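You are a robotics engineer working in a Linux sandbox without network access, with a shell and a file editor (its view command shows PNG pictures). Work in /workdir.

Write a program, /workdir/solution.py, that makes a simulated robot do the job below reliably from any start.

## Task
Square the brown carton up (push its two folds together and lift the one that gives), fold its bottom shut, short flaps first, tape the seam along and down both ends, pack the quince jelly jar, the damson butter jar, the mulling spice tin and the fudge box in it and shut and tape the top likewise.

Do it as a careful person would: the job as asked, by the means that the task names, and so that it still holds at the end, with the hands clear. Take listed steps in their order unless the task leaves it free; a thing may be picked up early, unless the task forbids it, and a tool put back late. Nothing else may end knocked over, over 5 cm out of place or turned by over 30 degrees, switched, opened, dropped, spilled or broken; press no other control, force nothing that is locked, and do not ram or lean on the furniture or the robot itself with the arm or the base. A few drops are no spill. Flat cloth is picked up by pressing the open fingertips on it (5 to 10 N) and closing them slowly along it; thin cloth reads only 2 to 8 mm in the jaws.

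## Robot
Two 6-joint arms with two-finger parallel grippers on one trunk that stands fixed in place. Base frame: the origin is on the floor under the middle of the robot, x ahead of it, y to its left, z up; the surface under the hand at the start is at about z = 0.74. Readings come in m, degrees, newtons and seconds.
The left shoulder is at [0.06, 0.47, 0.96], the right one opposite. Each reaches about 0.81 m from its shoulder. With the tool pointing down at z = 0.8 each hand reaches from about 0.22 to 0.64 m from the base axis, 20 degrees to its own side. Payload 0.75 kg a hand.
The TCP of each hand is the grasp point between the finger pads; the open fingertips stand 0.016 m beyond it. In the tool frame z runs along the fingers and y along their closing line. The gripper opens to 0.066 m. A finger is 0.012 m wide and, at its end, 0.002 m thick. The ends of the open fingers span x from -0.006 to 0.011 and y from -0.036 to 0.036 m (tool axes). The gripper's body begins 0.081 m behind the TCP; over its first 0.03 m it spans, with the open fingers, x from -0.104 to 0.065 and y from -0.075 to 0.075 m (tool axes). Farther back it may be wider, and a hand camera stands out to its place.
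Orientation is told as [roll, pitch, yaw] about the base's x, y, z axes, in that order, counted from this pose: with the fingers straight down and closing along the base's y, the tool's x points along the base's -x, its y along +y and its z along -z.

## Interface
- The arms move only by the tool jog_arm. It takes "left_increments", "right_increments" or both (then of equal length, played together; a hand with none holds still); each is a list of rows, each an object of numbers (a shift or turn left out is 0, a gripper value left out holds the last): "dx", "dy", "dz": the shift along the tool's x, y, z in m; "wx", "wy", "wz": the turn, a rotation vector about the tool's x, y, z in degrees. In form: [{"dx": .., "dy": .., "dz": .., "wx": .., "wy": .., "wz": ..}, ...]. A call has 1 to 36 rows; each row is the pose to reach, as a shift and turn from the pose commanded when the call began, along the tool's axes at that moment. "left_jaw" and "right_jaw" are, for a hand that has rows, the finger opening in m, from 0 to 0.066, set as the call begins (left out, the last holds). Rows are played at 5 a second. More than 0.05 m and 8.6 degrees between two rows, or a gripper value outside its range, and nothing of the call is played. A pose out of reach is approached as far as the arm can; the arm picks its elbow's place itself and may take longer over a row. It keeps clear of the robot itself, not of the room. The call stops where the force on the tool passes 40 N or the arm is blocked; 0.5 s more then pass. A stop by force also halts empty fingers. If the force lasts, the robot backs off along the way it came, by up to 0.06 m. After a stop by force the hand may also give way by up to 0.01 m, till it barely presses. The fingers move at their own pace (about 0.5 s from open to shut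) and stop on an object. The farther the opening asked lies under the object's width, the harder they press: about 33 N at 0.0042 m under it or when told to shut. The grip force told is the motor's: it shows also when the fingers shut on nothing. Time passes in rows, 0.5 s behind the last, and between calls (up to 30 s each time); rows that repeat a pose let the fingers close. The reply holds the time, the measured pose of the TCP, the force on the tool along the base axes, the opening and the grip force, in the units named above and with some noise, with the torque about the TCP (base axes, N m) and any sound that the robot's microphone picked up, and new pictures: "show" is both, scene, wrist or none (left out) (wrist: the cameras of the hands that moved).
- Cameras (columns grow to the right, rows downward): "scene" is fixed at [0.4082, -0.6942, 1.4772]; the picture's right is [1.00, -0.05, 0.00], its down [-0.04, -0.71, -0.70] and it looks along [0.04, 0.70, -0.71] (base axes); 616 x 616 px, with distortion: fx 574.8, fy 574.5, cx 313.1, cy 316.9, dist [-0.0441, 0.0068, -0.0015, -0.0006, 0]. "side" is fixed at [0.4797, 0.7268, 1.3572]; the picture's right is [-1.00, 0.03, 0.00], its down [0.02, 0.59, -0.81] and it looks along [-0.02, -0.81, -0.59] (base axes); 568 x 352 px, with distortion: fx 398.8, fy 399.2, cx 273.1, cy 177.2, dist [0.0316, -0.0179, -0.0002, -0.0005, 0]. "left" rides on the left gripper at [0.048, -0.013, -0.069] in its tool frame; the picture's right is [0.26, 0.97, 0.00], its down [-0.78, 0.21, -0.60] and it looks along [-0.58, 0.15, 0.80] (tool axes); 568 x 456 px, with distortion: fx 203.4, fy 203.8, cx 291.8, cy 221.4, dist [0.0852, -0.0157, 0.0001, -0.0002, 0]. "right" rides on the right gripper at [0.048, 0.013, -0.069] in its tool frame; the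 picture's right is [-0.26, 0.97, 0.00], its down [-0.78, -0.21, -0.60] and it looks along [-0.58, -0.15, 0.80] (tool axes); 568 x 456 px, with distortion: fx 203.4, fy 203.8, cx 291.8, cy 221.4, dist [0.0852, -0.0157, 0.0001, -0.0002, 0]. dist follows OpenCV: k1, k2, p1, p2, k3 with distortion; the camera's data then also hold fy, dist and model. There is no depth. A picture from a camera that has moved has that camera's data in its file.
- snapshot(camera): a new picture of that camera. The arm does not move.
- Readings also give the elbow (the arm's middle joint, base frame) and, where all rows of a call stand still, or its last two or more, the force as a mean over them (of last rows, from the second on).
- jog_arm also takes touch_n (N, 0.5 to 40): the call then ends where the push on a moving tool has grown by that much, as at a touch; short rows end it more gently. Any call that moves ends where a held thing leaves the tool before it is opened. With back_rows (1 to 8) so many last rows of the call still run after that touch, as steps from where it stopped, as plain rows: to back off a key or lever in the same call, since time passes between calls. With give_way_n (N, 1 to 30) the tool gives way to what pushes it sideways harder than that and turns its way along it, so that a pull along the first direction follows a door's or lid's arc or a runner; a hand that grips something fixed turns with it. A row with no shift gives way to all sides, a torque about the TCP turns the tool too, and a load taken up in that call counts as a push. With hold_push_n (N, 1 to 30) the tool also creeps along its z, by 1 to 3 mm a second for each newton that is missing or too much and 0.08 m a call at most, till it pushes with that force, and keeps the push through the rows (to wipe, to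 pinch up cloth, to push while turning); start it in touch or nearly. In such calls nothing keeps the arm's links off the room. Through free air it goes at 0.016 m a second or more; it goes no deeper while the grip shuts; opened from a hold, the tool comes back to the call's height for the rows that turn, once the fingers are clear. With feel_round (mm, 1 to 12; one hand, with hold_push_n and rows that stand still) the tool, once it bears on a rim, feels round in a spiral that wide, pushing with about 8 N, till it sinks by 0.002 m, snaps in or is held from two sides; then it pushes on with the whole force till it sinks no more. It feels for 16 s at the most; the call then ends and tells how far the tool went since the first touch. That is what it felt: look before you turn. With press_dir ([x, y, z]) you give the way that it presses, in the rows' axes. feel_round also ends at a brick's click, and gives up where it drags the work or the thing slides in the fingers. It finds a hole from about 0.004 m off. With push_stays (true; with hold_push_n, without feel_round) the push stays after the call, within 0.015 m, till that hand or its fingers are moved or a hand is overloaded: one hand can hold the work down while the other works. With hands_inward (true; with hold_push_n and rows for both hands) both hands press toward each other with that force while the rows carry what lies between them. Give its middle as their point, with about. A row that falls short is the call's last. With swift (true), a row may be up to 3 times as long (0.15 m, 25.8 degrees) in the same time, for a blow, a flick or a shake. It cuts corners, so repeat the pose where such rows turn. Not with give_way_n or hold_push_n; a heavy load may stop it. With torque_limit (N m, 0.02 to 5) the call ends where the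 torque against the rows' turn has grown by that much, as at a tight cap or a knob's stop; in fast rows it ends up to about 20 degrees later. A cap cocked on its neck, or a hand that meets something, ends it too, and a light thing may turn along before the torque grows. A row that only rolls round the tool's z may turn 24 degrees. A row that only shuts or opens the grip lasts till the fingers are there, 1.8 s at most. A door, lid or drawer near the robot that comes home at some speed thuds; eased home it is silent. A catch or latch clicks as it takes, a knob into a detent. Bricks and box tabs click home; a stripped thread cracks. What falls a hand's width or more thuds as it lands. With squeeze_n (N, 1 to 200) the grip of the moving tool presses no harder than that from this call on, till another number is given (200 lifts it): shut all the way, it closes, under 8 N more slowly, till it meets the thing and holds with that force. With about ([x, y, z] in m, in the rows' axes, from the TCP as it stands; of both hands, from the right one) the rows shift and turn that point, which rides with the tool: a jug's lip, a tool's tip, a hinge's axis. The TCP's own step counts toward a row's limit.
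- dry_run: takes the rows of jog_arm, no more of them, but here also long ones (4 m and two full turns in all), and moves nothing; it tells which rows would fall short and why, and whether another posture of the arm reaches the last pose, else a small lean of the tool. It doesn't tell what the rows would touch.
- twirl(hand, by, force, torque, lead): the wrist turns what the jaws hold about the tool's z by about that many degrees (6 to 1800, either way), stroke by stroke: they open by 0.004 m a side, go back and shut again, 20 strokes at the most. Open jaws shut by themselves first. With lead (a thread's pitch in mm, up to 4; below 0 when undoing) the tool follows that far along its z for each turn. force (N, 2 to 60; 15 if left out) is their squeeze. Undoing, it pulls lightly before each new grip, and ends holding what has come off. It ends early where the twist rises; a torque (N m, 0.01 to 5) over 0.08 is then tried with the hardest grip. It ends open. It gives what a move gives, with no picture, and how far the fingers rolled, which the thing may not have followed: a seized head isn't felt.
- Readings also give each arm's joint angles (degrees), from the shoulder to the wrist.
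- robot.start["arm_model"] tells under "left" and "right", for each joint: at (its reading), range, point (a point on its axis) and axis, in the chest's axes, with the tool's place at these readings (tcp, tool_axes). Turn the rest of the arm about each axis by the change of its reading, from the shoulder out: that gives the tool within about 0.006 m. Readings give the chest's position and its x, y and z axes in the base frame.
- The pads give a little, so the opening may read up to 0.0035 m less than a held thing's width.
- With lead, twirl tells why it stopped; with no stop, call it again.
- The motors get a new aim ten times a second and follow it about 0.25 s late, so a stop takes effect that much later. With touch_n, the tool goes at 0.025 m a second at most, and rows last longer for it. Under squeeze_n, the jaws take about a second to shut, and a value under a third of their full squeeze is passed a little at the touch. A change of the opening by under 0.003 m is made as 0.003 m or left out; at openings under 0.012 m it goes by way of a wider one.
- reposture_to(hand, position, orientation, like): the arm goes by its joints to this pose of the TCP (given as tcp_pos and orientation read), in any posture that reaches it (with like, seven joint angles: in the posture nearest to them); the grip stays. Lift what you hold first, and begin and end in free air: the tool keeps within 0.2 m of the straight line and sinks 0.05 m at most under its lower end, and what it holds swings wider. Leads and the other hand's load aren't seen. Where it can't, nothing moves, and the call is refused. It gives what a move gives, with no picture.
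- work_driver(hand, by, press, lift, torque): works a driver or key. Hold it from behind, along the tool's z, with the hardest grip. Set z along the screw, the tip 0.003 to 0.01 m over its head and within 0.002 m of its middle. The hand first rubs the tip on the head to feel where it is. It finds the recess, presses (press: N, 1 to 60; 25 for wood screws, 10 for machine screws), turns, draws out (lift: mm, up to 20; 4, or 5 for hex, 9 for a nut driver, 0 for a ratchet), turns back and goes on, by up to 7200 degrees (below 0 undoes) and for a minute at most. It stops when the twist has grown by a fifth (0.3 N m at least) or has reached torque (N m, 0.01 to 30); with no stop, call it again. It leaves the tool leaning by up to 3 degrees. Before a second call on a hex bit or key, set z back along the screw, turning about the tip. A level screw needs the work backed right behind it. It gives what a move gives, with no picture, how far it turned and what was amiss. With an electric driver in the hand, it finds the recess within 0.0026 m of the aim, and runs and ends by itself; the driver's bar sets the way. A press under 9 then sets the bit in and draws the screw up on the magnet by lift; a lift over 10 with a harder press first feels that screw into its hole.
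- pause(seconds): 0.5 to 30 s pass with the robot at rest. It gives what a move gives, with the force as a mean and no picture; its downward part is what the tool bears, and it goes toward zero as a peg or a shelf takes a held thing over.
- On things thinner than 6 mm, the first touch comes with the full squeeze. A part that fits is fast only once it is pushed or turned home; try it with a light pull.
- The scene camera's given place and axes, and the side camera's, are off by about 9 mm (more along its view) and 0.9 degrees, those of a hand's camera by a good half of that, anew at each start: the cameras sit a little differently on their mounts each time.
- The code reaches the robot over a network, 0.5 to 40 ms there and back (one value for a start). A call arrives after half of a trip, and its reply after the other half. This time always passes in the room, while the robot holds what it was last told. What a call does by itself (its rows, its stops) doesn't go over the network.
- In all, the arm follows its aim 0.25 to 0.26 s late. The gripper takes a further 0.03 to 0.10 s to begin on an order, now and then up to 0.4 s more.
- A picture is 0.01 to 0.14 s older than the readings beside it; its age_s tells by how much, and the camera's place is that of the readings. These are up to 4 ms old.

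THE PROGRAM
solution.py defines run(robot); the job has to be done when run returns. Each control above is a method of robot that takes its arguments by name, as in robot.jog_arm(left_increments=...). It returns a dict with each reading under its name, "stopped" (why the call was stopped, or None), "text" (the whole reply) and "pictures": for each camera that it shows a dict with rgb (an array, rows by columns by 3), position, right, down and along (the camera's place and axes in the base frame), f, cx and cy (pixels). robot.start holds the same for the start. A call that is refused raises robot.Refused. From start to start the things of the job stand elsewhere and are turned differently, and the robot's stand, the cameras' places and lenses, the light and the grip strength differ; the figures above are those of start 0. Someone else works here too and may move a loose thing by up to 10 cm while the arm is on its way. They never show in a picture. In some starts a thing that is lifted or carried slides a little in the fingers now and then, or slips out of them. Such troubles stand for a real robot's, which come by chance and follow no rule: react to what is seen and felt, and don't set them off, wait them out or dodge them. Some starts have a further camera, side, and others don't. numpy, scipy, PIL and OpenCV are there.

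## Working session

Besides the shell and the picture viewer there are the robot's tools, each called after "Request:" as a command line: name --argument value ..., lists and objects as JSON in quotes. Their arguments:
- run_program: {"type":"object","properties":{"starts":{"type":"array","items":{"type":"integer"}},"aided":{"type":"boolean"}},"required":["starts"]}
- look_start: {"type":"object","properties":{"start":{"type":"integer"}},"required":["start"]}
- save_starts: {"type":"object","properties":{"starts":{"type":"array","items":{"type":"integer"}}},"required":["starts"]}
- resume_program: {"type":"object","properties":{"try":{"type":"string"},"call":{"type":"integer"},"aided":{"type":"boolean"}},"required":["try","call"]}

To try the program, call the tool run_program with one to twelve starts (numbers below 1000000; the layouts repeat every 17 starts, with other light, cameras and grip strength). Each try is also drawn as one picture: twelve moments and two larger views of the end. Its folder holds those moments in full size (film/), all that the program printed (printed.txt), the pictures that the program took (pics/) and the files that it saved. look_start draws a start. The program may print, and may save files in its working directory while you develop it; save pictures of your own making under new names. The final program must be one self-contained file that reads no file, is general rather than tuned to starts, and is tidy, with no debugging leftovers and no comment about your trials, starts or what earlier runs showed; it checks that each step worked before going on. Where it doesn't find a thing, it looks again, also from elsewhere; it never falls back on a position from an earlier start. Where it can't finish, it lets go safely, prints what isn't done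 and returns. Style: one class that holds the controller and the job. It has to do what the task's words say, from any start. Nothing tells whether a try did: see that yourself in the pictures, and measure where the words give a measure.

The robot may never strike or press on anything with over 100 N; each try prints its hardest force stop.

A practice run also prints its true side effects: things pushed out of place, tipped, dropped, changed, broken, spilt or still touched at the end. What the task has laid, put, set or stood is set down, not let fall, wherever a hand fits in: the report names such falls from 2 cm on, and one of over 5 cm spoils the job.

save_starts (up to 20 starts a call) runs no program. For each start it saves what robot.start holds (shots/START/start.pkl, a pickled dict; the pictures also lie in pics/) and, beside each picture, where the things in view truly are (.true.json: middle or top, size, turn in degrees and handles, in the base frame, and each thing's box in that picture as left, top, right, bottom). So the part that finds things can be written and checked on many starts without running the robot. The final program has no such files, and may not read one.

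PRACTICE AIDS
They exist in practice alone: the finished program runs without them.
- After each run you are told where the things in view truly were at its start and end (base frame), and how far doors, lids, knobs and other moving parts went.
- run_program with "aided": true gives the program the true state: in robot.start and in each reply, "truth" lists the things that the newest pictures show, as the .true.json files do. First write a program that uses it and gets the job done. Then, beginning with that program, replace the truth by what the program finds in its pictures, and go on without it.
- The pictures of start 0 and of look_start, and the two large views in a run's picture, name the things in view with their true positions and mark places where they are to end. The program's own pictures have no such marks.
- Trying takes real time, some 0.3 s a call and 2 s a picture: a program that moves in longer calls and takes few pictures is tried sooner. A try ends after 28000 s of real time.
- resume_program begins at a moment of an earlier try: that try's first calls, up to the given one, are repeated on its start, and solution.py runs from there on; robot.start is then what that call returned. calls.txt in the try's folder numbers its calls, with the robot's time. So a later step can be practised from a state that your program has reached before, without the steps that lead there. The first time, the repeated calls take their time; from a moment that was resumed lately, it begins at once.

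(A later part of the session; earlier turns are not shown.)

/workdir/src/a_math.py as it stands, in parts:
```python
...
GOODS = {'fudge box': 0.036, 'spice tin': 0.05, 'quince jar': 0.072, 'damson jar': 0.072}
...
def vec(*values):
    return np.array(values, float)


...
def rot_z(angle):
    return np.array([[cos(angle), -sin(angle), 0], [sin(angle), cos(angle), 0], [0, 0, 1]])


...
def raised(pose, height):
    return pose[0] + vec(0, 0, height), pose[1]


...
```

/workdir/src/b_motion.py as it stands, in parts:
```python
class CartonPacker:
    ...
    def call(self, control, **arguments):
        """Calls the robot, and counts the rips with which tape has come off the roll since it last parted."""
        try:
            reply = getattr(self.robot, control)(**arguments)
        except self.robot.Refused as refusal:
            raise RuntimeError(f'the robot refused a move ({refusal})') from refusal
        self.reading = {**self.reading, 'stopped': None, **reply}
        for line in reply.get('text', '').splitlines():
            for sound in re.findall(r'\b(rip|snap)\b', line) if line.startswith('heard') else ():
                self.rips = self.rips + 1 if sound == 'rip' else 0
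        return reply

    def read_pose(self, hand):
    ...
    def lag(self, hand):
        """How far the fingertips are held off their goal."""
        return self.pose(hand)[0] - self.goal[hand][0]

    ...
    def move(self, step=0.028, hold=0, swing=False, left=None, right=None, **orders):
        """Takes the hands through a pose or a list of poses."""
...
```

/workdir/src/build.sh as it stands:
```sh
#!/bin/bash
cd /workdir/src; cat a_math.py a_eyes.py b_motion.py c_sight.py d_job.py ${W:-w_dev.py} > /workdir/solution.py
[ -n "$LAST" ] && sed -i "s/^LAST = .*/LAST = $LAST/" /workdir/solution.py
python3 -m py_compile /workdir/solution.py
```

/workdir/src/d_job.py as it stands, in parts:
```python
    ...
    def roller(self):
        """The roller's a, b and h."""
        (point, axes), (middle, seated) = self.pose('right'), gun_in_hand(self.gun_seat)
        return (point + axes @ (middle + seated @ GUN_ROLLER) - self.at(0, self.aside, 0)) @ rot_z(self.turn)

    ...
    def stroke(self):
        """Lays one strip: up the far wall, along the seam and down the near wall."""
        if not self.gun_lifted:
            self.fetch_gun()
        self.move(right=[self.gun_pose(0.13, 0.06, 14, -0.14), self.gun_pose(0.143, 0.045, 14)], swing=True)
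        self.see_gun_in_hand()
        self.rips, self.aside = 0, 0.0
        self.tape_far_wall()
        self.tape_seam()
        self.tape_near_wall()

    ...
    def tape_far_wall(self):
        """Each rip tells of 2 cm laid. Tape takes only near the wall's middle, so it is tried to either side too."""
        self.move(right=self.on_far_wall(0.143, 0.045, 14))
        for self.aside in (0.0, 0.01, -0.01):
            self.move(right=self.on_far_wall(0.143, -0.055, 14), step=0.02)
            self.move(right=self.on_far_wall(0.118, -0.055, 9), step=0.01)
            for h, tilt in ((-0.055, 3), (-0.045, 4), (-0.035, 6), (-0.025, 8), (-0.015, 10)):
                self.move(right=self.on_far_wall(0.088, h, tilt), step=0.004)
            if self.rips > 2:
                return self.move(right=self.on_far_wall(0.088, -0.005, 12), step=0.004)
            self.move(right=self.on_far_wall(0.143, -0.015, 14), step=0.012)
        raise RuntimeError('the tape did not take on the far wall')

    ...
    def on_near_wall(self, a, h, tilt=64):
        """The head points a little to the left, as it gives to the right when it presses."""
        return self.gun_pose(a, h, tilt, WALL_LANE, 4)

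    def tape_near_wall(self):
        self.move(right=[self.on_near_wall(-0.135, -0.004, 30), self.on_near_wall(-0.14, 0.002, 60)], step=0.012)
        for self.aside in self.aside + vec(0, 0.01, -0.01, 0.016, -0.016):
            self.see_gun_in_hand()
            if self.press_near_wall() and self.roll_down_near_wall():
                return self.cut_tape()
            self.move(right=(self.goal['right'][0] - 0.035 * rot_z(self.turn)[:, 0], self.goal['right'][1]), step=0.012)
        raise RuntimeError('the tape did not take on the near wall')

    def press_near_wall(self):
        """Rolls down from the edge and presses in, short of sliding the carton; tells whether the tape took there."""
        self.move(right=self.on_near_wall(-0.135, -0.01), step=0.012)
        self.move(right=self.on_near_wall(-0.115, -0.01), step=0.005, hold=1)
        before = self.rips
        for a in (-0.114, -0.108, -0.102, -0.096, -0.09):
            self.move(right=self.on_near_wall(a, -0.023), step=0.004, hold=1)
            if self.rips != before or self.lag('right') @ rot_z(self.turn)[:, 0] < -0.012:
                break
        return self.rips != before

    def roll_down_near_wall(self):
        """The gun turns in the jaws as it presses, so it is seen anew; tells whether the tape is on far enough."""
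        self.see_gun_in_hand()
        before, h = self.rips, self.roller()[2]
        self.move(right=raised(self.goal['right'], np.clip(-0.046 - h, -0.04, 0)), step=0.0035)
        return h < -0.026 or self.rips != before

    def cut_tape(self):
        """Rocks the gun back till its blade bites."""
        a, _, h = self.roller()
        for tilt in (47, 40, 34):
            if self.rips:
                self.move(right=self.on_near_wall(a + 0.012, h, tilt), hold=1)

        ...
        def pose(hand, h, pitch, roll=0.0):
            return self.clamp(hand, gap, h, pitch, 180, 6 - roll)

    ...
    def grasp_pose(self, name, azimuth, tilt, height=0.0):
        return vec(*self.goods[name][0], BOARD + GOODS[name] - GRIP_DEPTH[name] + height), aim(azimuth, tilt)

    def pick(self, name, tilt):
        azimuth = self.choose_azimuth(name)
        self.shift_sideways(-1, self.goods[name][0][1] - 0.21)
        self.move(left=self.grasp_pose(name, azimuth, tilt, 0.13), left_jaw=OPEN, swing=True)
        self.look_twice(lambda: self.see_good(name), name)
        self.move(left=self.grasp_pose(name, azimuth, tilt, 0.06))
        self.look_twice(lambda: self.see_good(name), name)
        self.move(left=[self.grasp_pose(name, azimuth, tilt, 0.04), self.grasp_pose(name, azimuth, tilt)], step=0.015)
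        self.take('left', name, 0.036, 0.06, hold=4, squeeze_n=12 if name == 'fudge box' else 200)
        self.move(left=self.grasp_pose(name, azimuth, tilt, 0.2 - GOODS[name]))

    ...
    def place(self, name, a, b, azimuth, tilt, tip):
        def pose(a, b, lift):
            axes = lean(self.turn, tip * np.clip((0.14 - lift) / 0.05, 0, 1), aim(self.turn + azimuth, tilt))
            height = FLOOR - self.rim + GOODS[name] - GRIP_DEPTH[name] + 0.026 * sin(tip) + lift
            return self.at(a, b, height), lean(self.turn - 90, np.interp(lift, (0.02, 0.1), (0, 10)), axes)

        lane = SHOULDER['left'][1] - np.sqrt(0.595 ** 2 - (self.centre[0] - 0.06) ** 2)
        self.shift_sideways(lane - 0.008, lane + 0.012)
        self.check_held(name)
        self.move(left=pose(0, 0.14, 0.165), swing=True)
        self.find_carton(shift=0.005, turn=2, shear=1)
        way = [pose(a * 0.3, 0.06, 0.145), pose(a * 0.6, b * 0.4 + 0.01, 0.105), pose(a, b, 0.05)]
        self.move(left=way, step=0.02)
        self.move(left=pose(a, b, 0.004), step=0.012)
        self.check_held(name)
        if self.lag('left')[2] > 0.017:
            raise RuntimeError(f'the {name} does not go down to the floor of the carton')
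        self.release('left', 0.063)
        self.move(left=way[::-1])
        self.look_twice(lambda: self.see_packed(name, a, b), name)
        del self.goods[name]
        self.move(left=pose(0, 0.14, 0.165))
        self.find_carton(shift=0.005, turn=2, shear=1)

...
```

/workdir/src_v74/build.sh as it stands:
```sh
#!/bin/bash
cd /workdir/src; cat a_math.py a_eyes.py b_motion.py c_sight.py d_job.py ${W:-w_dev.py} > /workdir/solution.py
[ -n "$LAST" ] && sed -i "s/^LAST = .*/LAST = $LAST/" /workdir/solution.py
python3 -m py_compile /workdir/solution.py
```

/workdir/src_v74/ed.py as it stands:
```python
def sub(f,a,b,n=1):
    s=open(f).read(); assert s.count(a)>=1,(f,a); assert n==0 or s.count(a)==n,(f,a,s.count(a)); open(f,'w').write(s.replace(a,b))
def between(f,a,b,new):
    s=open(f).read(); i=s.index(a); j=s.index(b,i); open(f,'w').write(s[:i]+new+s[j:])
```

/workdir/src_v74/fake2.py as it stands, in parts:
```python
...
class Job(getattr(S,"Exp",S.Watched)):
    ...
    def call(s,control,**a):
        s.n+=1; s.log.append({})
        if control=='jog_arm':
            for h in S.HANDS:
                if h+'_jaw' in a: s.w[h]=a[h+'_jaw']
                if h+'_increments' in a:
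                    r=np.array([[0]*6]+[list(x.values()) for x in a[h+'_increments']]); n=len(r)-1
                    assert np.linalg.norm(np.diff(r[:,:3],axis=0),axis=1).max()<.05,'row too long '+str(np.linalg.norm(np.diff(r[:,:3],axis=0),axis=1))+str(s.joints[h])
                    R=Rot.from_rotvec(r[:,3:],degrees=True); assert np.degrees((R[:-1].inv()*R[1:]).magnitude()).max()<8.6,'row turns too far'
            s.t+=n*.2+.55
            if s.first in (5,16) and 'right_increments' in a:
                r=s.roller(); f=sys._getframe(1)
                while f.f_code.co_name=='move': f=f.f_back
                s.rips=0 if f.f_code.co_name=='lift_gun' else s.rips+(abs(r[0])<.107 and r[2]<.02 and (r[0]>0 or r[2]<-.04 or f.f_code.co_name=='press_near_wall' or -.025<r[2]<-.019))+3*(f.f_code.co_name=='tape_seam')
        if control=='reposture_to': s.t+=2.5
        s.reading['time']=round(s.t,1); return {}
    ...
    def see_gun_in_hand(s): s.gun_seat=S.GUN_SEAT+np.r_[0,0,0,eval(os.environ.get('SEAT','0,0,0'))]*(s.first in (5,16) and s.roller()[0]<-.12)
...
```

View /tmp/m.png

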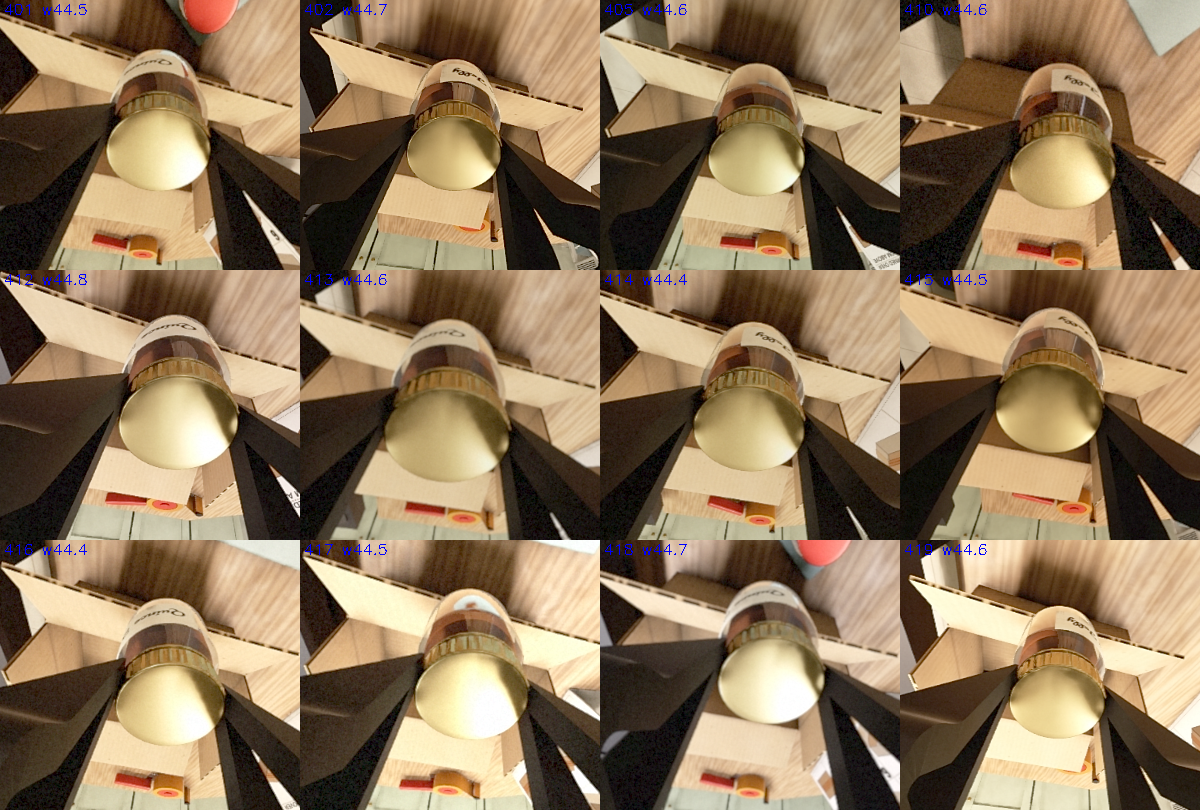

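```bash
cd /workdir/src; cat > /tmp/e.py <<'EOF'
from ed import *
f='d_job.py'
between(f,'    def tape_near_wall(self','    def cut_tape(self','''    def tape_near_wall(self):
        """Presses in just under the edge, short of sliding the carton, and rolls down while the tape takes."""
        along = rot_z(self.turn)[:, 0]
        self.move(right=[self.on_near_wall(-0.135, -0.004, 30), self.on_near_wall(-0.14, 0.002, 60)], step=0.012)
        before = self.most_rips = self.rips
        for self.aside in self.aside + vec(0, 0.01, -0.01, 0.016, -0.016):
            self.see_gun_in_hand()
            self.move(right=self.on_near_wall(-0.135, -0.008), step=0.012)
            rips = self.rips
            for push in (0.02, 0.006, 0.006, 0.006, 0.006, 0.006):
                self.steer_roller(-0.008, push * along)
                if self.rips != rips or self.lag('right') @ along < -0.012:
                    break
            for h in (-0.029, -0.045):
                self.steer_roller(h)
                if self.rips <= before:
                    break
            if self.most_rips > before + 1:
                return self.cut_tape()
            if self.rips < before:
                break
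            self.move(right=(self.goal['right'][0] - 0.04 * along, self.goal['right'][1]), step=0.012)
        raise RuntimeError('the tape did not take on the near wall')

    def steer_roller(self, h, shift=0.0):
        """Takes the roller to a height. The gun sags in the jaws as it presses, so it is seen anew."""
        point, axes = raised(self.goal['right'], h - self.roller()[2])
        self.move(right=(point + shift, axes), step=0.004, hold=1)
        self.see_gun_in_hand()

''')
sub(f,"if self.rips > 2:\n                return self.move(right=self.on_far_wall","if self.rips > 1:\n                return self.move(right=self.on_far_wall")
sub(f,"self.grasp_pose(name, azimuth, tilt, 0.2 - GOODS[name])","self.grasp_pose(name, azimuth, tilt, 0.18)")
sub(f,"pose(0, 0.14, 0.165)","pose(0, 0.14, 0.185)",2)
sub(f,"way = [pose(a * 0.3, 0.06, 0.145), pose(a * 0.6, b * 0.4 + 0.01, 0.105), pose(a, b, 0.05)]","way = [pose(a * 0.3, 0.055, 0.165), pose(a * 0.6, b * 0.4 + 0.01, 0.105), pose(a, b, 0.05)]")
f='b_motion.py'
sub(f,"self.rips, self.aside = 0, 0.0","self.rips, self.most_rips, self.aside = 0, 0, 0.0")
sub(f,"                self.rips = self.rips + 1 if sound == 'rip' else 0\n","                self.rips = self.rips + 1 if sound == 'rip' else 0\n                self.most_rips = max(self.most_rips, self.rips)\n")
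sub('fake2.py',"f.f_code.co_name=='press_near_wall'","f.f_code.co_name=='steer_roller'")
sub('fake2.py',"+3*(f.f_code.co_name=='tape_seam')","+3*(f.f_code.co_name=='tape_seam'); s.most_rips=max(s.most_rips,s.rips)")
EOF
PYTHONPATH=. python3 /tmp/e.py && bash build.sh && timeout 550 python3 fake2.py 2>&1 | cut -c1-200 | tail -42
```

```text
0 FAIL step 11 left [0.616 0.315 0.982] z[ 0.036 -0.038 -0.999] q=None [('pick_and_place', 1733), ('pick', 1684), ('plan', 541)]
```

```bash
cd /workdir/src; cat > /tmp/e.py <<'EOF'
from ed import *
f='d_job.py'
sub(f,"self.grasp_pose(name, azimuth, tilt, 0.18)","self.grasp_pose(name, azimuth, tilt, 0.2 - GOODS[name])")
sub(f,"self.move(left=pose(0, 0.14, 0.185), swing=True)","self.move(left=[pose(0, 0.2, 0.185), pose(0, 0.14, 0.185)], swing=True)")
EOF
PYTHONPATH=. python3 /tmp/e.py && bash build.sh && timeout 550 python3 fake2.py 2>&1 | cut -c1-200 | tail -42
```

```text
0 ok 536; 1 ok 510; 2 ok 558; 3 ok 535; 4 ok 524; 5 ok 527; 6 ok 493; 7 ok 504; 8 ok 537; 9 ok 552; 10 ok 549; 11 ok 492; 12 ok 551; 13 ok 552; 14 ok 526; 15 ok 494; 16 ok 553; 
1 push_folds 1085 left quince jar : 11:8
1 push_folds 1085 right gun : 5:12 11:12
1 push_folds 1086 left quince jar : 11:8
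1 push_folds 1086 right gun : 4:11 5:6 11:7 12:8
1 push_folds 1091 left quince jar : 11:8
1 push_folds 1091 right gun : 4:12 5:7 11:8 12:9
1 push_folds 1092 right gun : 4:15 5:9 11:9 12:11
1 push_folds 1096 right gun : 5:11 11:13
1 push_folds 1103 right gun : 4:12 5:7 11:8 12:9
3 fold_left_flap 1302 left platform : 13 layouts, worst (1, 20)
3 fold_right_flap 1327 right fast joint : 17 layouts, worst (1, -24)
3 fold_short_flaps 1277 hands : 17 layouts, worst (0, 15)
3 hold_seam 1353 hands : 17 layouts, worst (0, 28)
7 roll_over 1621 right gun : 4:13
9 pick 1682 left platform : 6:9
9 take 602 left platform : 6:9
10 pick 1682 left leaflet : 15:6
10 pick 1682 left quince jar : 7 layouts, worst (11, 8)
10 pick 1684 left leaflet : 15:14
10 take 602 left leaflet : 15:6
10 take 602 left quince jar : 7 layouts, worst (11, 8)
14 fold_left_flap 1302 hands : 17 layouts, worst (1, 18)
14 fold_right_flap 1327 right fast joint : 17 layouts, worst (0, -25)
14 fold_right_flap 1327 right platform : 17 layouts, worst (1, 14)
14 fold_right_flap 1331 right platform : 13 layouts, worst (1, 19)
14 fold_short_flaps 1266 left platform : 17 layouts, worst (0, 13)
14 fold_short_flaps 1277 hands : 17 layouts, worst (0, 15)
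16 hold_beside_seam 1514 hands : 0:29 2:29 7:29 14:29
16 lift_gun 1465 left fast joint : 17 layouts, worst (0, -21)
```

Request:
run_program --starts '[410,415,401,412,420,421,422,423,424,425,426,427]' --aided true

```text
start 410: the program ran to its end; ended at 416 s after 349 calls; force stops 0; side effects: none; picture: runs/077_start410/film.png
truly, at the start (base frame, m): brown carton middle [0.47, -0.19, 0.742], turned -90.0 degrees; quince jelly jar middle [0.487, 0.152, 0.784], turned 154.0 degrees; brown carton inside top [0.425, -0.19, 0.818], turned -90.0 degrees; damson butter jar middle [0.41, 0.199, 0.784], turned 154.0 degrees; mulling spice tin middle [0.54, 0.237, 0.773], turned 140.0 degrees; fudge box middle [0.463, 0.284, 0.766], turned 151.0 degrees; preserves board middle [0.475, 0.218, 0.744], turned 148.0 degrees; brown carton left bottom flap middle [0.385, -0.155, 0.748], turned to 0.0 degrees (shut 90.0, open 0.0); brown carton front bottom flap middle [0.381, -0.19, 0.742], turned to 0.0 degrees (shut 90.0, open 0.0); brown carton left wall middle [0.47, -0.155, 0.748], turned to 2.0 degrees (shut 90.0, open 0.0); brown carton back bottom flap middle [0.381, -0.34, 0.751], turned to 0.0 degrees (shut 90.0, open 0.0); brown carton right bottom flap middle [0.385, -0.375, 0.744], turned to -0.0 degrees (shut 90.0, open 0.0); brown carton left top flap middle [0.555, -0.155, 0.748], turned to 0.0 degrees (shut 90.0, open 0.0); brown carton back wall middle [0.47, -0.34, 0.751], turned to 178.0 degrees (shut 90.0, open 0.0); brown carton front top flap middle [0.559, -0.19, 0.742], turned to 0.0 degrees (shut 90.0, open 0.0)
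truly, at the end (base frame, m): brown carton middle [0.38, -0.111, 0.792], turned -180.0 degrees; quince jelly jar middle [0.487, 0.152, 0.784], turned 154.0 degrees; damson butter jar middle [0.41, 0.199, 0.784], turned 154.0 degrees; mulling spice tin middle [0.483, 0.213, 0.773], turned 137.0 degrees; fudge box middle [0.44, -0.047, 0.767], turned 177.0 degrees; brown carton front top flap middle [0.38, -0.143, 0.865], turned to -54.4 degrees (shut 90.0, open 0.0); preserves board middle [0.475, 0.218, 0.744], turned 148.0 degrees; brown carton left top flap middle [0.491, -0.035, 0.879], turned to 0.0 degrees (shut 90.0, open 0.0); brown carton back top flap middle [0.378, 0.071, 0.872], turned to -49.6 degrees (shut 90.0, open 0.0); brown carton right top flap middle [0.267, -0.036, 0.879], turned to -0.0 degrees (shut 90.0, open 0.0); brown carton front bottom flap middle [0.38, -0.071, 0.742], turned to 88.8 degrees (shut 90.0, open 0.0); brown carton left wall middle [0.491, -0.033, 0.794], turned to 89.4 degrees (shut 90.0, open 0.0); brown carton right wall middle [0.267, -0.034, 0.794], turned to 89.4 degrees (shut 90.0, open 0.0); brown carton back wall middle [0.378, 0.043, 0.796], turned to 90.6 degrees (shut 90.0, open 0.0); brown carton left bottom flap middle [0.453, -0.033, 0.747], turned to 89.9 degrees (shut 90.0, open 0.0); brown carton right bottom flap middle [0.305, -0.033, 0.747], turned to 89.9 degrees (shut 90.0, open 0.0)
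truly, parts that move: brown carton left bottom flap turns from 90 (shut) to 0 (open) degrees: 0 at the start, 0 to 103.9 on the way, 89.9 at the end; brown carton front bottom flap turns from 90 (shut) to 0 (open) degrees: 0 at the start, -6.1 to 90.3 on the way, 88.8 at the end; brown carton left wall turns from 90 (shut) to 0 (open) degrees: 2 at the start, 2 to 135 on the way, 89.4 at the end; brown carton back bottom flap turns from 90 (shut) to 0 (open) degrees: 0 at the start, -1.5 to 90.3 on the way, 90.2 at the end; brown carton right bottom flap turns from 90 (shut) to 0 (open) degrees: -0 at the start, -0 to 106.9 on the way, 89.9 at the end; brown carton left top flap turns from 90 (shut) to 0 (open) degrees: 0 at the start, 0 to 0 on the way, 0 at the end; brown carton back wall turns from 90 (shut) to 0 (open) degrees: 178 at the start, 45 to 178 on the way, 90.6 at the end; brown carton front top flap turns from 90 (shut) to 0 (open) degrees: 0 at the start, -109 to 5 on the way, -54.4 at the end
Trying again, as the spice tin is not in the jaws
Trying again, as the spice tin is not to be seen
Trying again, as the spice tin is not to be seen

start 415: the program ran to its end; ended at 593 s after 478 calls; force stops 0; side effects: none; picture: runs/077_start415/film.png
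truly, at the start (base frame, m): brown carton middle [0.47, -0.09, 0.742], turned -90.0 degrees; quince jelly jar middle [0.573, 0.348, 0.784], turned -101.0 degrees; brown carton inside top [0.425, -0.09, 0.818], turned -90.0 degrees; damson butter jar middle [0.547, 0.262, 0.784], turned -101.0 degrees; mulling spice tin middle [0.477, 0.377, 0.773], turned -115.0 degrees; fudge box middle [0.452, 0.29, 0.766], turned -104.0 degrees; brown carton left bottom flap middle [0.385, -0.055, 0.748], turned to 0.0 degrees (shut 90.0, open 0.0); brown carton front bottom flap middle [0.381, -0.09, 0.742], turned to 0.0 degrees (shut 90.0, open 0.0); brown carton left wall middle [0.47, -0.055, 0.748], turned to 2.0 degrees (shut 90.0, open 0.0); preserves board middle [0.512, 0.319, 0.744], turned -107.0 degrees; brown carton back bottom flap middle [0.381, -0.24, 0.751], turned to 0.0 degrees (shut 90.0, open 0.0); brown carton back wall middle [0.47, -0.24, 0.751], turned to 178.0 degrees (shut 90.0, open 0.0); brown carton left top flap middle [0.555, -0.055, 0.748], turned to 0.0 degrees (shut 90.0, open 0.0); brown carton right bottom flap middle [0.385, -0.275, 0.744], turned to -0.0 degrees (shut 90.0, open 0.0); brown carton front top flap middle [0.559, -0.09, 0.742], turned to 0.0 degrees (shut 90.0, open 0.0); brown carton right wall middle [0.47, -0.275, 0.744], turned to 2.0 degrees (shut 90.0, open 0.0)
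truly, at the end (base frame, m): brown carton middle [0.352, -0.187, 0.792], turned 147.0 degrees; brown carton right top flap middle [0.331, -0.082, 0.839], turned to 90.0 degrees (shut 90.0, open 0.0); brown carton front top flap middle [0.373, -0.155, 0.843], turned to 90.3 degrees (shut 90.0, open 0.0); brown carton back top flap middle [0.413, -0.089, 0.843], turned to 90.3 degrees (shut 90.0, open 0.0); brown carton right wall middle [0.299, -0.061, 0.792], turned to 88.9 degrees (shut 90.0, open 0.0); brown carton left top flap middle [0.454, -0.163, 0.839], turned to 90.0 degrees (shut 90.0, open 0.0); brown carton back wall middle [0.434, -0.057, 0.792], turned to 91.1 degrees (shut 90.0, open 0.0); brown carton right bottom flap middle [0.331, -0.082, 0.745], turned to 89.7 degrees (shut 90.0, open 0.0); brown carton left wall middle [0.486, -0.184, 0.792], turned to 88.9 degrees (shut 90.0, open 0.0); red tape gun middle [0.518, -0.439, 0.769], turned -13.0 degrees
truly, parts that move: brown carton left bottom flap turns from 90 (shut) to 0 (open) degrees: 0 at the start, 0 to 105.3 on the way, 89.7 at the end; brown carton front bottom flap turns from 90 (shut) to 0 (open) degrees: 0 at the start, -5 to 90.3 on the way, 89.4 at the end; brown carton left wall turns from 90 (shut) to 0 (open) degrees: 2 at the start, 2 to 135 on the way, 88.9 at the end; brown carton back bottom flap turns from 90 (shut) to 0 (open) degrees: 0 at the start, -1.5 to 90.3 on the way, 90 at the end; brown carton back wall turns from 90 (shut) to 0 (open) degrees: 178 at the start, 45 to 178 on the way, 91.1 at the end; brown carton left top flap turns from 90 (shut) to 0 (open) degrees: 0 at the start, -2 to 101.2 on the way, 90 at the end; brown carton right bottom flap turns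 from 90 (shut) to 0 (open) degrees: -0 at the start, -0 to 105.8 on the way, 89.7 at the end; brown carton front top flap turns from 90 (shut) to 0 (open) degrees: 0 at the start, -111.5 to 90.3 on the way, 90.3 at the end

start 401: the program ran to its end; ended at 662 s after 538 calls; force stops 0; side effects: none; picture: runs/077_start401/film.png
truly, at the start (base frame, m): brown carton middle [0.37, -0.24, 0.742], turned -90.0 degrees; quince jelly jar middle [0.421, 0.183, 0.784], turned -115.0 degrees; brown carton inside top [0.325, -0.24, 0.818], turned -90.0 degrees; damson butter jar middle [0.375, 0.106, 0.784], turned -115.0 degrees; mulling spice tin middle [0.335, 0.234, 0.773], turned -129.0 degrees; fudge box middle [0.289, 0.157, 0.766], turned -118.0 degrees; preserves board middle [0.355, 0.17, 0.744], turned -121.0 degrees; brown carton left bottom flap middle [0.285, -0.205, 0.748], turned to 0.0 degrees (shut 90.0, open 0.0); brown carton left wall middle [0.37, -0.205, 0.748], turned to 2.0 degrees (shut 90.0, open 0.0); brown carton front bottom flap middle [0.281, -0.24, 0.742], turned to 0.0 degrees (shut 90.0, open 0.0); brown carton left top flap middle [0.455, -0.205, 0.748], turned to 0.0 degrees (shut 90.0, open 0.0); brown carton front top flap middle [0.459, -0.24, 0.742], turned to 0.0 degrees (shut 90.0, open 0.0); brown carton back bottom flap middle [0.281, -0.39, 0.751], turned to 0.0 degrees (shut 90.0, open 0.0); brown carton back wall middle [0.37, -0.39, 0.751], turned to 178.0 degrees (shut 90.0, open 0.0); brown carton right bottom flap middle [0.285, -0.425, 0.744], turned to -0.0 degrees (shut 90.0, open 0.0); brown carton back top flap middle [0.459, -0.39, 0.751], turned to 0.0 degrees (shut 90.0, open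 0.0)
truly, at the end (base frame, m): brown carton middle [0.342, -0.226, 0.792], turned 148.0 degrees; brown carton right top flap middle [0.32, -0.122, 0.839], turned to 90.0 degrees (shut 90.0, open 0.0); brown carton front top flap middle [0.362, -0.193, 0.843], turned to 89.8 degrees (shut 90.0, open 0.0); brown carton back top flap middle [0.403, -0.127, 0.843], turned to 90.3 degrees (shut 90.0, open 0.0); brown carton right wall middle [0.287, -0.102, 0.792], turned to 89.8 degrees (shut 90.0, open 0.0); brown carton left top flap middle [0.445, -0.199, 0.839], turned to 90.0 degrees (shut 90.0, open 0.0); brown carton back wall middle [0.423, -0.095, 0.792], turned to 90.2 degrees (shut 90.0, open 0.0); brown carton right bottom flap middle [0.32, -0.122, 0.745], turned to 89.7 degrees (shut 90.0, open 0.0); brown carton left wall middle [0.478, -0.219, 0.792], turned to 89.8 degrees (shut 90.0, open 0.0); preserves board middle [0.355, 0.17, 0.744], turned -121.0 degrees
truly, parts that move: brown carton left bottom flap turns from 90 (shut) to 0 (open) degrees: 0 at the start, 0 to 105.9 on the way, 89.7 at the end; brown carton left wall turns from 90 (shut) to 0 (open) degrees: 2 at the start, 2 to 135 on the way, 89.8 at the end; brown carton front bottom flap turns from 90 (shut) to 0 (open) degrees: 0 at the start, -6.6 to 90.3 on the way, 89.7 at the end; brown carton left top flap turns from 90 (shut) to 0 (open) degrees: 0 at the start, -2.5 to 102 on the way, 90 at the end; brown carton front top flap turns from 90 (shut) to 0 (open) degrees: 0 at the start, -110.8 to 90.3 on the way, 89.8 at the end; brown carton back bottom flap turns from 90 (shut) to 0 (open) degrees: 0 at the start, -1.3 to 90.3 on the way, 89.9 at the end; brown carton back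 wall turns from 90 (shut) to 0 (open) degrees: 178 at the start, 45 to 178 on the way, 90.2 at the end; brown carton right bottom flap turns from 90 (shut) to 0 (open) degrees: -0 at the start, -0 to 109.6 on the way, 89.7 at the end
Trying again, as the fudge box slipped out of the fingers
Trying again, as the spice tin slipped out of the fingers

start 412: the program ran to its end; ended at 617 s after 503 calls; force stops 0; side effects: none; picture: runs/077_start412/film.png
truly, at the start (base frame, m): brown carton middle [0.37, -0.04, 0.742], turned -90.0 degrees; quince jelly jar middle [0.446, 0.358, 0.784], turned -79.0 degrees; brown carton inside top [0.325, -0.04, 0.818], turned -90.0 degrees; damson butter jar middle [0.453, 0.268, 0.784], turned -79.0 degrees; mulling spice tin middle [0.347, 0.35, 0.773], turned -93.0 degrees; fudge box middle [0.354, 0.26, 0.766], turned -82.0 degrees; brown carton left bottom flap middle [0.285, -0.005, 0.748], turned to 0.0 degrees (shut 90.0, open 0.0); brown carton front bottom flap middle [0.281, -0.04, 0.742], turned to 0.0 degrees (shut 90.0, open 0.0); brown carton left wall middle [0.37, -0.005, 0.748], turned to 2.0 degrees (shut 90.0, open 0.0); brown carton back bottom flap middle [0.281, -0.19, 0.751], turned to 0.0 degrees (shut 90.0, open 0.0); brown carton back wall middle [0.37, -0.19, 0.751], turned to 178.0 degrees (shut 90.0, open 0.0); brown carton left top flap middle [0.455, -0.005, 0.748], turned to 0.0 degrees (shut 90.0, open 0.0); preserves board middle [0.4, 0.309, 0.744], turned -85.0 degrees; brown carton front top flap middle [0.459, -0.04, 0.742], turned to 0.0 degrees (shut 90.0, open 0.0); brown carton back top flap middle [0.459, -0.19, 0.751], turned to 0.0 degrees (shut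 90.0, open 0.0)
truly, at the end (base frame, m): brown carton middle [0.34, -0.22, 0.792], turned 146.0 degrees; brown carton right top flap middle [0.321, -0.115, 0.839], turned to 90.0 degrees (shut 90.0, open 0.0); brown carton front top flap middle [0.361, -0.188, 0.843], turned to 90.3 degrees (shut 90.0, open 0.0); brown carton back top flap middle [0.403, -0.123, 0.843], turned to 90.3 degrees (shut 90.0, open 0.0); brown carton right wall middle [0.289, -0.093, 0.792], turned to 89.3 degrees (shut 90.0, open 0.0); brown carton left top flap middle [0.443, -0.197, 0.839], turned to 90.0 degrees (shut 90.0, open 0.0); brown carton back wall middle [0.424, -0.092, 0.792], turned to 90.7 degrees (shut 90.0, open 0.0); brown carton left wall middle [0.475, -0.218, 0.792], turned to 89.3 degrees (shut 90.0, open 0.0); brown carton back bottom flap middle [0.403, -0.123, 0.742], turned to 90.0 degrees (shut 90.0, open 0.0); red tape gun middle [0.441, -0.458, 0.769], turned 19.0 degrees
truly, parts that move: brown carton left bottom flap turns from 90 (shut) to 0 (open) degrees: 0 at the start, 0 to 101.4 on the way, 89.7 at the end; brown carton front bottom flap turns from 90 (shut) to 0 (open) degrees: 0 at the start, -6.1 to 90.3 on the way, 90 at the end; brown carton left wall turns from 90 (shut) to 0 (open) degrees: 2 at the start, 2 to 135 on the way, 89.3 at the end; brown carton back bottom flap turns from 90 (shut) to 0 (open) degrees: 0 at the start, -1.5 to 90.3 on the way, 90 at the end; brown carton back wall turns from 90 (shut) to 0 (open) degrees: 178 at the start, 45 to 178 on the way, 90.7 at the end; brown carton left top flap turns from 90 (shut) to 0 (open) degrees: 0 at the start, -2.3 to 101.2 on the way, 90 at the end; brown carton front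 top flap turns from 90 (shut) to 0 (open) degrees: 0 at the start, -110.3 to 90.3 on the way, 90.3 at the end; brown carton back top flap turns from 90 (shut) to 0 (open) degrees: 0 at the start, -105.2 to 90.3 on the way, 90.3 at the end

start 420: the program ran to its end; ended at 680 s after 545 calls; force stops 0; side effects: none; picture: runs/077_start420/film.png
truly, at the start (base frame, m): brown carton middle [0.37, -0.19, 0.742], turned -90.0 degrees; quince jelly jar middle [0.354, 0.142, 0.784], turned 107.0 degrees; brown carton inside top [0.325, -0.19, 0.818], turned -90.0 degrees; damson butter jar middle [0.336, 0.23, 0.784], turned 107.0 degrees; mulling spice tin middle [0.452, 0.161, 0.773], turned 93.0 degrees; fudge box middle [0.434, 0.25, 0.766], turned 104.0 degrees; brown carton left bottom flap middle [0.285, -0.155, 0.748], turned to 0.0 degrees (shut 90.0, open 0.0); brown carton left wall middle [0.37, -0.155, 0.748], turned to 2.0 degrees (shut 90.0, open 0.0); brown carton front bottom flap middle [0.281, -0.19, 0.742], turned to 0.0 degrees (shut 90.0, open 0.0); brown carton left top flap middle [0.455, -0.155, 0.748], turned to 0.0 degrees (shut 90.0, open 0.0); brown carton front top flap middle [0.459, -0.19, 0.742], turned to 0.0 degrees (shut 90.0, open 0.0); brown carton back bottom flap middle [0.281, -0.34, 0.751], turned to 0.0 degrees (shut 90.0, open 0.0); brown carton back wall middle [0.37, -0.34, 0.751], turned to 178.0 degrees (shut 90.0, open 0.0); preserves board middle [0.394, 0.196, 0.744], turned 101.0 degrees; brown carton back top flap middle [0.459, -0.34, 0.751], turned to 0.0 degrees (shut 90.0, open 0.0); brown carton right bottom flap middle [0.285, -0.375, 0.744], turned to -0.0 degrees (shut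 90.0, open 0.0)
truly, at the end (base frame, m): brown carton middle [0.348, -0.215, 0.792], turned 146.0 degrees; brown carton right top flap middle [0.329, -0.108, 0.839], turned to 90.0 degrees (shut 90.0, open 0.0); brown carton front top flap middle [0.369, -0.183, 0.843], turned to 90.3 degrees (shut 90.0, open 0.0); brown carton back top flap middle [0.41, -0.117, 0.843], turned to 90.3 degrees (shut 90.0, open 0.0); brown carton right wall middle [0.297, -0.087, 0.792], turned to 88.7 degrees (shut 90.0, open 0.0); brown carton left top flap middle [0.45, -0.192, 0.839], turned to 90.0 degrees (shut 90.0, open 0.0); brown carton back wall middle [0.431, -0.086, 0.792], turned to 91.3 degrees (shut 90.0, open 0.0); brown carton right bottom flap middle [0.329, -0.108, 0.745], turned to 89.7 degrees (shut 90.0, open 0.0); brown carton left wall middle [0.482, -0.213, 0.792], turned to 88.7 degrees (shut 90.0, open 0.0); preserves board middle [0.394, 0.196, 0.744], turned 101.0 degrees; red tape gun middle [0.413, -0.609, 0.769], turned -9.0 degrees
truly, parts that move: brown carton left bottom flap turns from 90 (shut) to 0 (open) degrees: 0 at the start, 0 to 109.2 on the way, 89.7 at the end; brown carton left wall turns from 90 (shut) to 0 (open) degrees: 2 at the start, 2 to 135 on the way, 88.7 at the end; brown carton front bottom flap turns from 90 (shut) to 0 (open) degrees: 0 at the start, -6.6 to 90.3 on the way, 90 at the end; brown carton left top flap turns from 90 (shut) to 0 (open) degrees: 0 at the start, -2.3 to 102.3 on the way, 90 at the end; brown carton front top flap turns from 90 (shut) to 0 (open) degrees: 0 at the start, -110 to 90.3 on the way, 90.3 at the end; brown carton back bottom flap turns from 90 (shut) to 0 (open) degrees: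 0 at the start, -21.9 to 90.3 on the way, 90 at the end; brown carton back wall turns from 90 (shut) to 0 (open) degrees: 178 at the start, 45 to 178 on the way, 91.3 at the end; brown carton back top flap turns from 90 (shut) to 0 (open) degrees: 0 at the start, -112.6 to 90.3 on the way, 90.3 at the end
Trying again, as a short flap is in the way
Trying again, as the fudge box slipped out of the fingers

start 421: the program ran to its end; ended at 641 s after 503 calls; force stops 0; side effects: none; picture: runs/077_start421/film.png
truly, at the start (base frame, m): brown carton middle [0.37, -0.24, 0.742], turned -90.0 degrees; quince jelly jar middle [0.508, 0.187, 0.784], turned -89.0 degrees; brown carton inside top [0.325, -0.24, 0.818], turned -90.0 degrees; damson butter jar middle [0.5, 0.097, 0.784], turned -89.0 degrees; mulling spice tin middle [0.409, 0.196, 0.773], turned -103.0 degrees; fudge box middle [0.401, 0.106, 0.766], turned -92.0 degrees; brown carton left wall middle [0.37, -0.205, 0.748], turned to 2.0 degrees (shut 90.0, open 0.0); brown carton left bottom flap middle [0.285, -0.205, 0.748], turned to 0.0 degrees (shut 90.0, open 0.0); brown carton left top flap middle [0.455, -0.205, 0.748], turned to 0.0 degrees (shut 90.0, open 0.0); preserves board middle [0.454, 0.147, 0.744], turned -95.0 degrees; brown carton front bottom flap middle [0.281, -0.24, 0.742], turned to 0.0 degrees (shut 90.0, open 0.0); brown carton front top flap middle [0.459, -0.24, 0.742], turned to 0.0 degrees (shut 90.0, open 0.0); brown carton back wall middle [0.37, -0.39, 0.751], turned to 178.0 degrees (shut 90.0, open 0.0); carton leaflet middle [0.636, -0.181, 0.873], turned -89.0 degrees; brown carton back bottom flap middle [0.281, -0.39, 0.751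], turned to 0.0 degrees (shut 90.0, open 0.0); brown carton back top flap middle [0.459, -0.39, 0.751], turned to 0.0 degrees (shut 90.0, open 0.0)
truly, at the end (base frame, m): brown carton middle [0.345, -0.218, 0.792], turned 147.0 degrees; brown carton right top flap middle [0.326, -0.113, 0.839], turned to 90.0 degrees (shut 90.0, open 0.0); brown carton front top flap middle [0.366, -0.186, 0.843], turned to 90.3 degrees (shut 90.0, open 0.0); brown carton back top flap middle [0.409, -0.121, 0.843], turned to 90.3 degrees (shut 90.0, open 0.0); brown carton right wall middle [0.294, -0.092, 0.792], turned to 90.2 degrees (shut 90.0, open 0.0); brown carton left top flap middle [0.45, -0.194, 0.839], turned to 90.0 degrees (shut 90.0, open 0.0); brown carton back wall middle [0.43, -0.09, 0.792], turned to 89.8 degrees (shut 90.0, open 0.0); brown carton left wall middle [0.481, -0.215, 0.792], turned to 90.2 degrees (shut 90.0, open 0.0); brown carton right bottom flap middle [0.326, -0.113, 0.745], turned to 89.7 degrees (shut 90.0, open 0.0); brown carton front bottom flap middle [0.366, -0.186, 0.742], turned to 90.0 degrees (shut 90.0, open 0.0); preserves board middle [0.454, 0.147, 0.744], turned -95.0 degrees; carton leaflet middle [0.638, -0.181, 0.873], turned -89.0 degrees
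truly, parts that move: brown carton left wall turns from 90 (shut) to 0 (open) degrees: 2 at the start, 2 to 135 on the way, 90.2 at the end; brown carton left bottom flap turns from 90 (shut) to 0 (open) degrees: 0 at the start, 0 to 103.7 on the way, 89.7 at the end; brown carton left top flap turns from 90 (shut) to 0 (open) degrees: 0 at the start, -2.5 to 104 on the way, 90 at the end; brown carton front bottom flap turns from 90 (shut) to 0 (open) degrees: 0 at the start, -6.1 to 90.3 on the way, 90 at the end; brown carton front top flap turns from 90 (shut) to 0 (open) degrees: 0 at the start, -112.5 to 90.3 on the way, 90.3 at the end; brown carton back wall turns from 90 (shut) to 0 (open) degrees: 178 at the start, 45 to 178 on the way, 89.8 at the end; brown carton back bottom flap turns from 90 (shut) to 0 (open) degrees: 0 at the start, -0.9 to 90.3 on the way, 90 at the end; brown carton back top flap turns from 90 (shut) to 0 (open) degrees: 0 at the start, -109.5 to 90.3 on the way, 90.3 at the end

start 422: the program ran to its end; ended at 665 s after 539 calls; force stops 0; side effects: none; picture: runs/077_start422/film.png
truly, at the start (base frame, m): quince jelly jar middle [0.399, 0.205, 0.784], turned 94.0 degrees; brown carton inside top [0.425, -0.14, 0.818], turned -90.0 degrees; damson butter jar middle [0.402, 0.295, 0.784], turned 94.0 degrees; mulling spice tin middle [0.499, 0.202, 0.773], turned 80.0 degrees; fudge box middle [0.502, 0.292, 0.766], turned 91.0 degrees; brown carton left bottom flap middle [0.385, -0.105, 0.748], turned to 0.0 degrees (shut 90.0, open 0.0); brown carton front bottom flap middle [0.381, -0.14, 0.742], turned to 0.0 degrees (shut 90.0, open 0.0); brown carton left wall middle [0.47, -0.105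, 0.748], turned to 2.0 degrees (shut 90.0, open 0.0); brown carton back bottom flap middle [0.381, -0.29, 0.751], turned to 0.0 degrees (shut 90.0, open 0.0); brown carton left top flap middle [0.555, -0.105, 0.748], turned to 0.0 degrees (shut 90.0, open 0.0); brown carton back wall middle [0.47, -0.29, 0.751], turned to 178.0 degrees (shut 90.0, open 0.0); brown carton front top flap middle [0.559, -0.14, 0.742], turned to 0.0 degrees (shut 90.0, open 0.0); brown carton right bottom flap middle [0.385, -0.325, 0.744], turned to -0.0 degrees (shut 90.0, open 0.0); brown carton right wall middle [0.47, -0.325, 0.744], turned to 2.0 degrees (shut 90.0, open 0.0); preserves board middle [0.45, 0.249, 0.744], turned 88.0 degrees; brown carton back top flap middle [0.559, -0.29, 0.751], turned to 0.0 degrees (shut 90.0, open 0.0)
truly, at the end (base frame, m): brown carton middle [0.351, -0.179, 0.792], turned 144.0 degrees; brown carton right top flap middle [0.336, -0.072, 0.839], turned to 90.0 degrees (shut 90.0, open 0.0); brown carton front top flap middle [0.374, -0.148, 0.843], turned to 90.1 degrees (shut 90.0, open 0.0); brown carton right wall middle [0.305, -0.05, 0.792], turned to 88.8 degrees (shut 90.0, open 0.0); brown carton back top flap middle [0.417, -0.084, 0.843], turned to 90.3 degrees (shut 90.0, open 0.0); brown carton left top flap middle [0.455, -0.16, 0.839], turned to 90.0 degrees (shut 90.0, open 0.0); brown carton back wall middle [0.44, -0.053, 0.792], turned to 91.2 degrees (shut 90.0, open 0.0); brown carton left wall middle [0.486, -0.182, 0.792], turned to 88.8 degrees (shut 90.0, open 0.0); preserves board middle [0.451, 0.249, 0.744], turned 88.0 degrees
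truly, parts that move: brown carton left bottom flap turns from 90 (shut) to 0 (open) degrees: 0 at the start, 0 to 109.1 on the way, 89.7 at the end; brown carton front bottom flap turns from 90 (shut) to 0 (open) degrees: 0 at the start, -4.7 to 90.3 on the way, 90 at the end; brown carton left wall turns from 90 (shut) to 0 (open) degrees: 2 at the start, 2 to 135 on the way, 88.8 at the end; brown carton back bottom flap turns from 90 (shut) to 0 (open) degrees: 0 at the start, -22.8 to 90.3 on the way, 90 at the end; brown carton left top flap turns from 90 (shut) to 0 (open) degrees: 0 at the start, -1.7 to 101.9 on the way, 90 at the end; brown carton back wall turns from 90 (shut) to 0 (open) degrees: 178 at the start, 45 to 178 on the way, 91.2 at the end; brown carton front top flap turns from 90 (shut) to 0 (open) degrees: 0 at the start, -107.8 to 90.3 on the way, 90.1 at the end; brown carton right bottom flap turns from 90 (shut) to 0 (open) degrees: -0 at the start, -0 to 106.2 on the way, 89.7 at the end
Trying again, as a short flap is in the way
Trying again, as the damson jar slipped out of the fingers

start 423: the program ran to its end; ended at 589 s after 489 calls; force stops 0; side effects: none; picture: runs/077_start423/film.png
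truly, at the start (base frame, m): brown carton middle [0.37, -0.09, 0.742], turned -90.0 degrees; quince jelly jar middle [0.442, 0.271, 0.784], turned 91.0 degrees; brown carton inside top [0.325, -0.09, 0.818], turned -90.0 degrees; damson butter jar middle [0.45, 0.36, 0.784], turned 91.0 degrees; mulling spice tin middle [0.542, 0.262, 0.773], turned 77.0 degrees; fudge box middle [0.55, 0.351, 0.766], turned 88.0 degrees; brown carton left wall middle [0.37, -0.055, 0.748], turned to 2.0 degrees (shut 90.0, open 0.0); brown carton left bottom flap middle [0.285, -0.055, 0.748], turned to 0.0 degrees (shut 90.0, open 0.0); brown carton front bottom flap middle [0.281, -0.09, 0.742], turned to 0.0 degrees (shut 90.0, open 0.0); brown carton left top flap middle [0.455, -0.055, 0.748], turned to 0.0 degrees (shut 90.0, open 0.0); brown carton front top flap middle [0.459, -0.09, 0.742], turned to 0.0 degrees (shut 90.0, open 0.0); brown carton back wall middle [0.37, -0.24, 0.751], turned to 178.0 degrees (shut 90.0, open 0.0); brown carton back bottom flap middle [0.281, -0.24, 0.751], turned to 0.0 degrees (shut 90.0, open 0.0); preserves board middle [0.496, 0.311, 0.744], turned 85.0 degrees; brown carton back top flap middle [0.459, -0.24, 0.751], turned to 0.0 degrees (shut 90.0, open 0.0); carton leaflet middle [0.7, -0.033, 0.873], turned -72.0 degrees
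truly, at the end (base frame, m): brown carton middle [0.345, -0.215, 0.792], turned 146.0 degrees; brown carton right top flap middle [0.326, -0.108, 0.839], turned to 90.0 degrees (shut 90.0, open 0.0); brown carton front top flap middle [0.366, -0.183, 0.843], turned to 90.3 degrees (shut 90.0, open 0.0); brown carton back top flap middle [0.406, -0.117, 0.843], turned to 90.3 degrees (shut 90.0, open 0.0); brown carton right wall middle [0.293, -0.088, 0.792], turned to 88.5 degrees (shut 90.0, open 0.0); brown carton left top flap middle [0.447, -0.192, 0.839], turned to 90.0 degrees (shut 90.0, open 0.0); brown carton back wall middle [0.428, -0.085, 0.792], turned to 91.5 degrees (shut 90.0, open 0.0); brown carton right bottom flap middle [0.326, -0.108, 0.745], turned to 89.7 degrees (shut 90.0, open 0.0); brown carton left wall middle [0.479, -0.212, 0.792], turned to 88.5 degrees (shut 90.0, open 0.0); red tape gun middle [0.466, -0.505, 0.769], turned -16.0 degrees
truly, parts that move: brown carton left wall turns from 90 (shut) to 0 (open) degrees: 2 at the start, 2 to 135 on the way, 88.5 at the end; brown carton left bottom flap turns from 90 (shut) to 0 (open) degrees: 0 at the start, 0 to 103.5 on the way, 89.7 at the end; brown carton front bottom flap turns from 90 (shut) to 0 (open) degrees: 0 at the start, -5.8 to 90.3 on the way, 90 at the end; brown carton left top flap turns from 90 (shut) to 0 (open) degrees: 0 at the start, -2.3 to 103 on the way, 90 at the end; brown carton front top flap turns from 90 (shut) to 0 (open) degrees: 0 at the start, -108.6 to 90.3 on the way, 90.3 at the end; brown carton back wall turns from 90 (shut) to 0 (open) degrees: 178 at the start, 45 to 178 on the way, 91.5 at the end; brown carton back bottom flap turns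 from 90 (shut) to 0 (open) degrees: 0 at the start, -1.5 to 90.3 on the way, 90 at the end; brown carton back top flap turns from 90 (shut) to 0 (open) degrees: 0 at the start, -104.5 to 90.3 on the way, 90.3 at the end
Trying again, as the spice tin is not in the jaws

start 424: the program ran to its end; ended at 633 s after 495 calls; force stops 0; side effects: none; picture: runs/077_start424/film.png
truly, at the start (base frame, m): brown carton middle [0.37, -0.19, 0.742], turned -90.0 degrees; quince jelly jar middle [0.45, 0.175, 0.784], turned -84.0 degrees; brown carton inside top [0.325, -0.19, 0.818], turned -90.0 degrees; damson butter jar middle [0.45, 0.085, 0.784], turned -84.0 degrees; mulling spice tin middle [0.35, 0.175, 0.773], turned -98.0 degrees; fudge box middle [0.35, 0.085, 0.766], turned -87.0 degrees; preserves board middle [0.4, 0.13, 0.744], turned -90.0 degrees; brown carton left bottom flap middle [0.285, -0.155, 0.748], turned to 0.0 degrees (shut 90.0, open 0.0); brown carton left wall middle [0.37, -0.155, 0.748], turned to 2.0 degrees (shut 90.0, open 0.0); brown carton front bottom flap middle [0.281, -0.19, 0.742], turned to 0.0 degrees (shut 90.0, open 0.0); brown carton left top flap middle [0.455, -0.155, 0.748], turned to 0.0 degrees (shut 90.0, open 0.0); brown carton back bottom flap middle [0.281, -0.34, 0.751], turned to 0.0 degrees (shut 90.0, open 0.0); brown carton back wall middle [0.37, -0.34, 0.751], turned to 178.0 degrees (shut 90.0, open 0.0); brown carton front top flap middle [0.459, -0.19, 0.742], turned to 0.0 degrees (shut 90.0, open 0.0); brown carton right bottom flap middle [0.285, -0.375, 0.744], turned to -0.0 degrees (shut 90.0, open 0.0); brown carton right wall middle [0.37, -0.375, 0.744], turned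 to 2.0 degrees (shut 90.0, open 0.0)
truly, at the end (base frame, m): brown carton middle [0.347, -0.215, 0.792], turned 146.0 degrees; brown carton right top flap middle [0.327, -0.108, 0.839], turned to 90.0 degrees (shut 90.0, open 0.0); brown carton front top flap middle [0.368, -0.183, 0.843], turned to 89.3 degrees (shut 90.0, open 0.0); brown carton back top flap middle [0.408, -0.117, 0.843], turned to 90.3 degrees (shut 90.0, open 0.0); brown carton right wall middle [0.295, -0.087, 0.792], turned to 88.3 degrees (shut 90.0, open 0.0); brown carton left top flap middle [0.448, -0.192, 0.839], turned to 90.0 degrees (shut 90.0, open 0.0); brown carton back wall middle [0.429, -0.085, 0.792], turned to 91.7 degrees (shut 90.0, open 0.0); brown carton right bottom flap middle [0.327, -0.108, 0.745], turned to 89.7 degrees (shut 90.0, open 0.0); brown carton left wall middle [0.481, -0.213, 0.792], turned to 88.3 degrees (shut 90.0, open 0.0); brown carton front bottom flap middle [0.368, -0.183, 0.742], turned to 90.0 degrees (shut 90.0, open 0.0); preserves board middle [0.4, 0.13, 0.744], turned -90.0 degrees
truly, parts that move: brown carton left bottom flap turns from 90 (shut) to 0 (open) degrees: 0 at the start, 0 to 105.5 on the way, 89.7 at the end; brown carton left wall turns from 90 (shut) to 0 (open) degrees: 2 at the start, 2 to 135 on the way, 88.3 at the end; brown carton front bottom flap turns from 90 (shut) to 0 (open) degrees: 0 at the start, -5.5 to 90.3 on the way, 90 at the end; brown carton left top flap turns from 90 (shut) to 0 (open) degrees: 0 at the start, -2.2 to 101.1 on the way, 90 at the end; brown carton back bottom flap turns from 90 (shut) to 0 (open) degrees: 0 at the start, 0 to 90.3 on the way, 90 at the end; brown carton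 back wall turns from 90 (shut) to 0 (open) degrees: 178 at the start, 45 to 178 on the way, 91.7 at the end; brown carton front top flap turns from 90 (shut) to 0 (open) degrees: 0 at the start, -112 to 90.3 on the way, 89.3 at the end; brown carton right bottom flap turns from 90 (shut) to 0 (open) degrees: -0 at the start, -0 to 111.6 on the way, 89.7 at the end

start 425: the program ran to its end; ended at 629 s after 491 calls; force stops 0; side effects: none; picture: runs/077_start425/film.png
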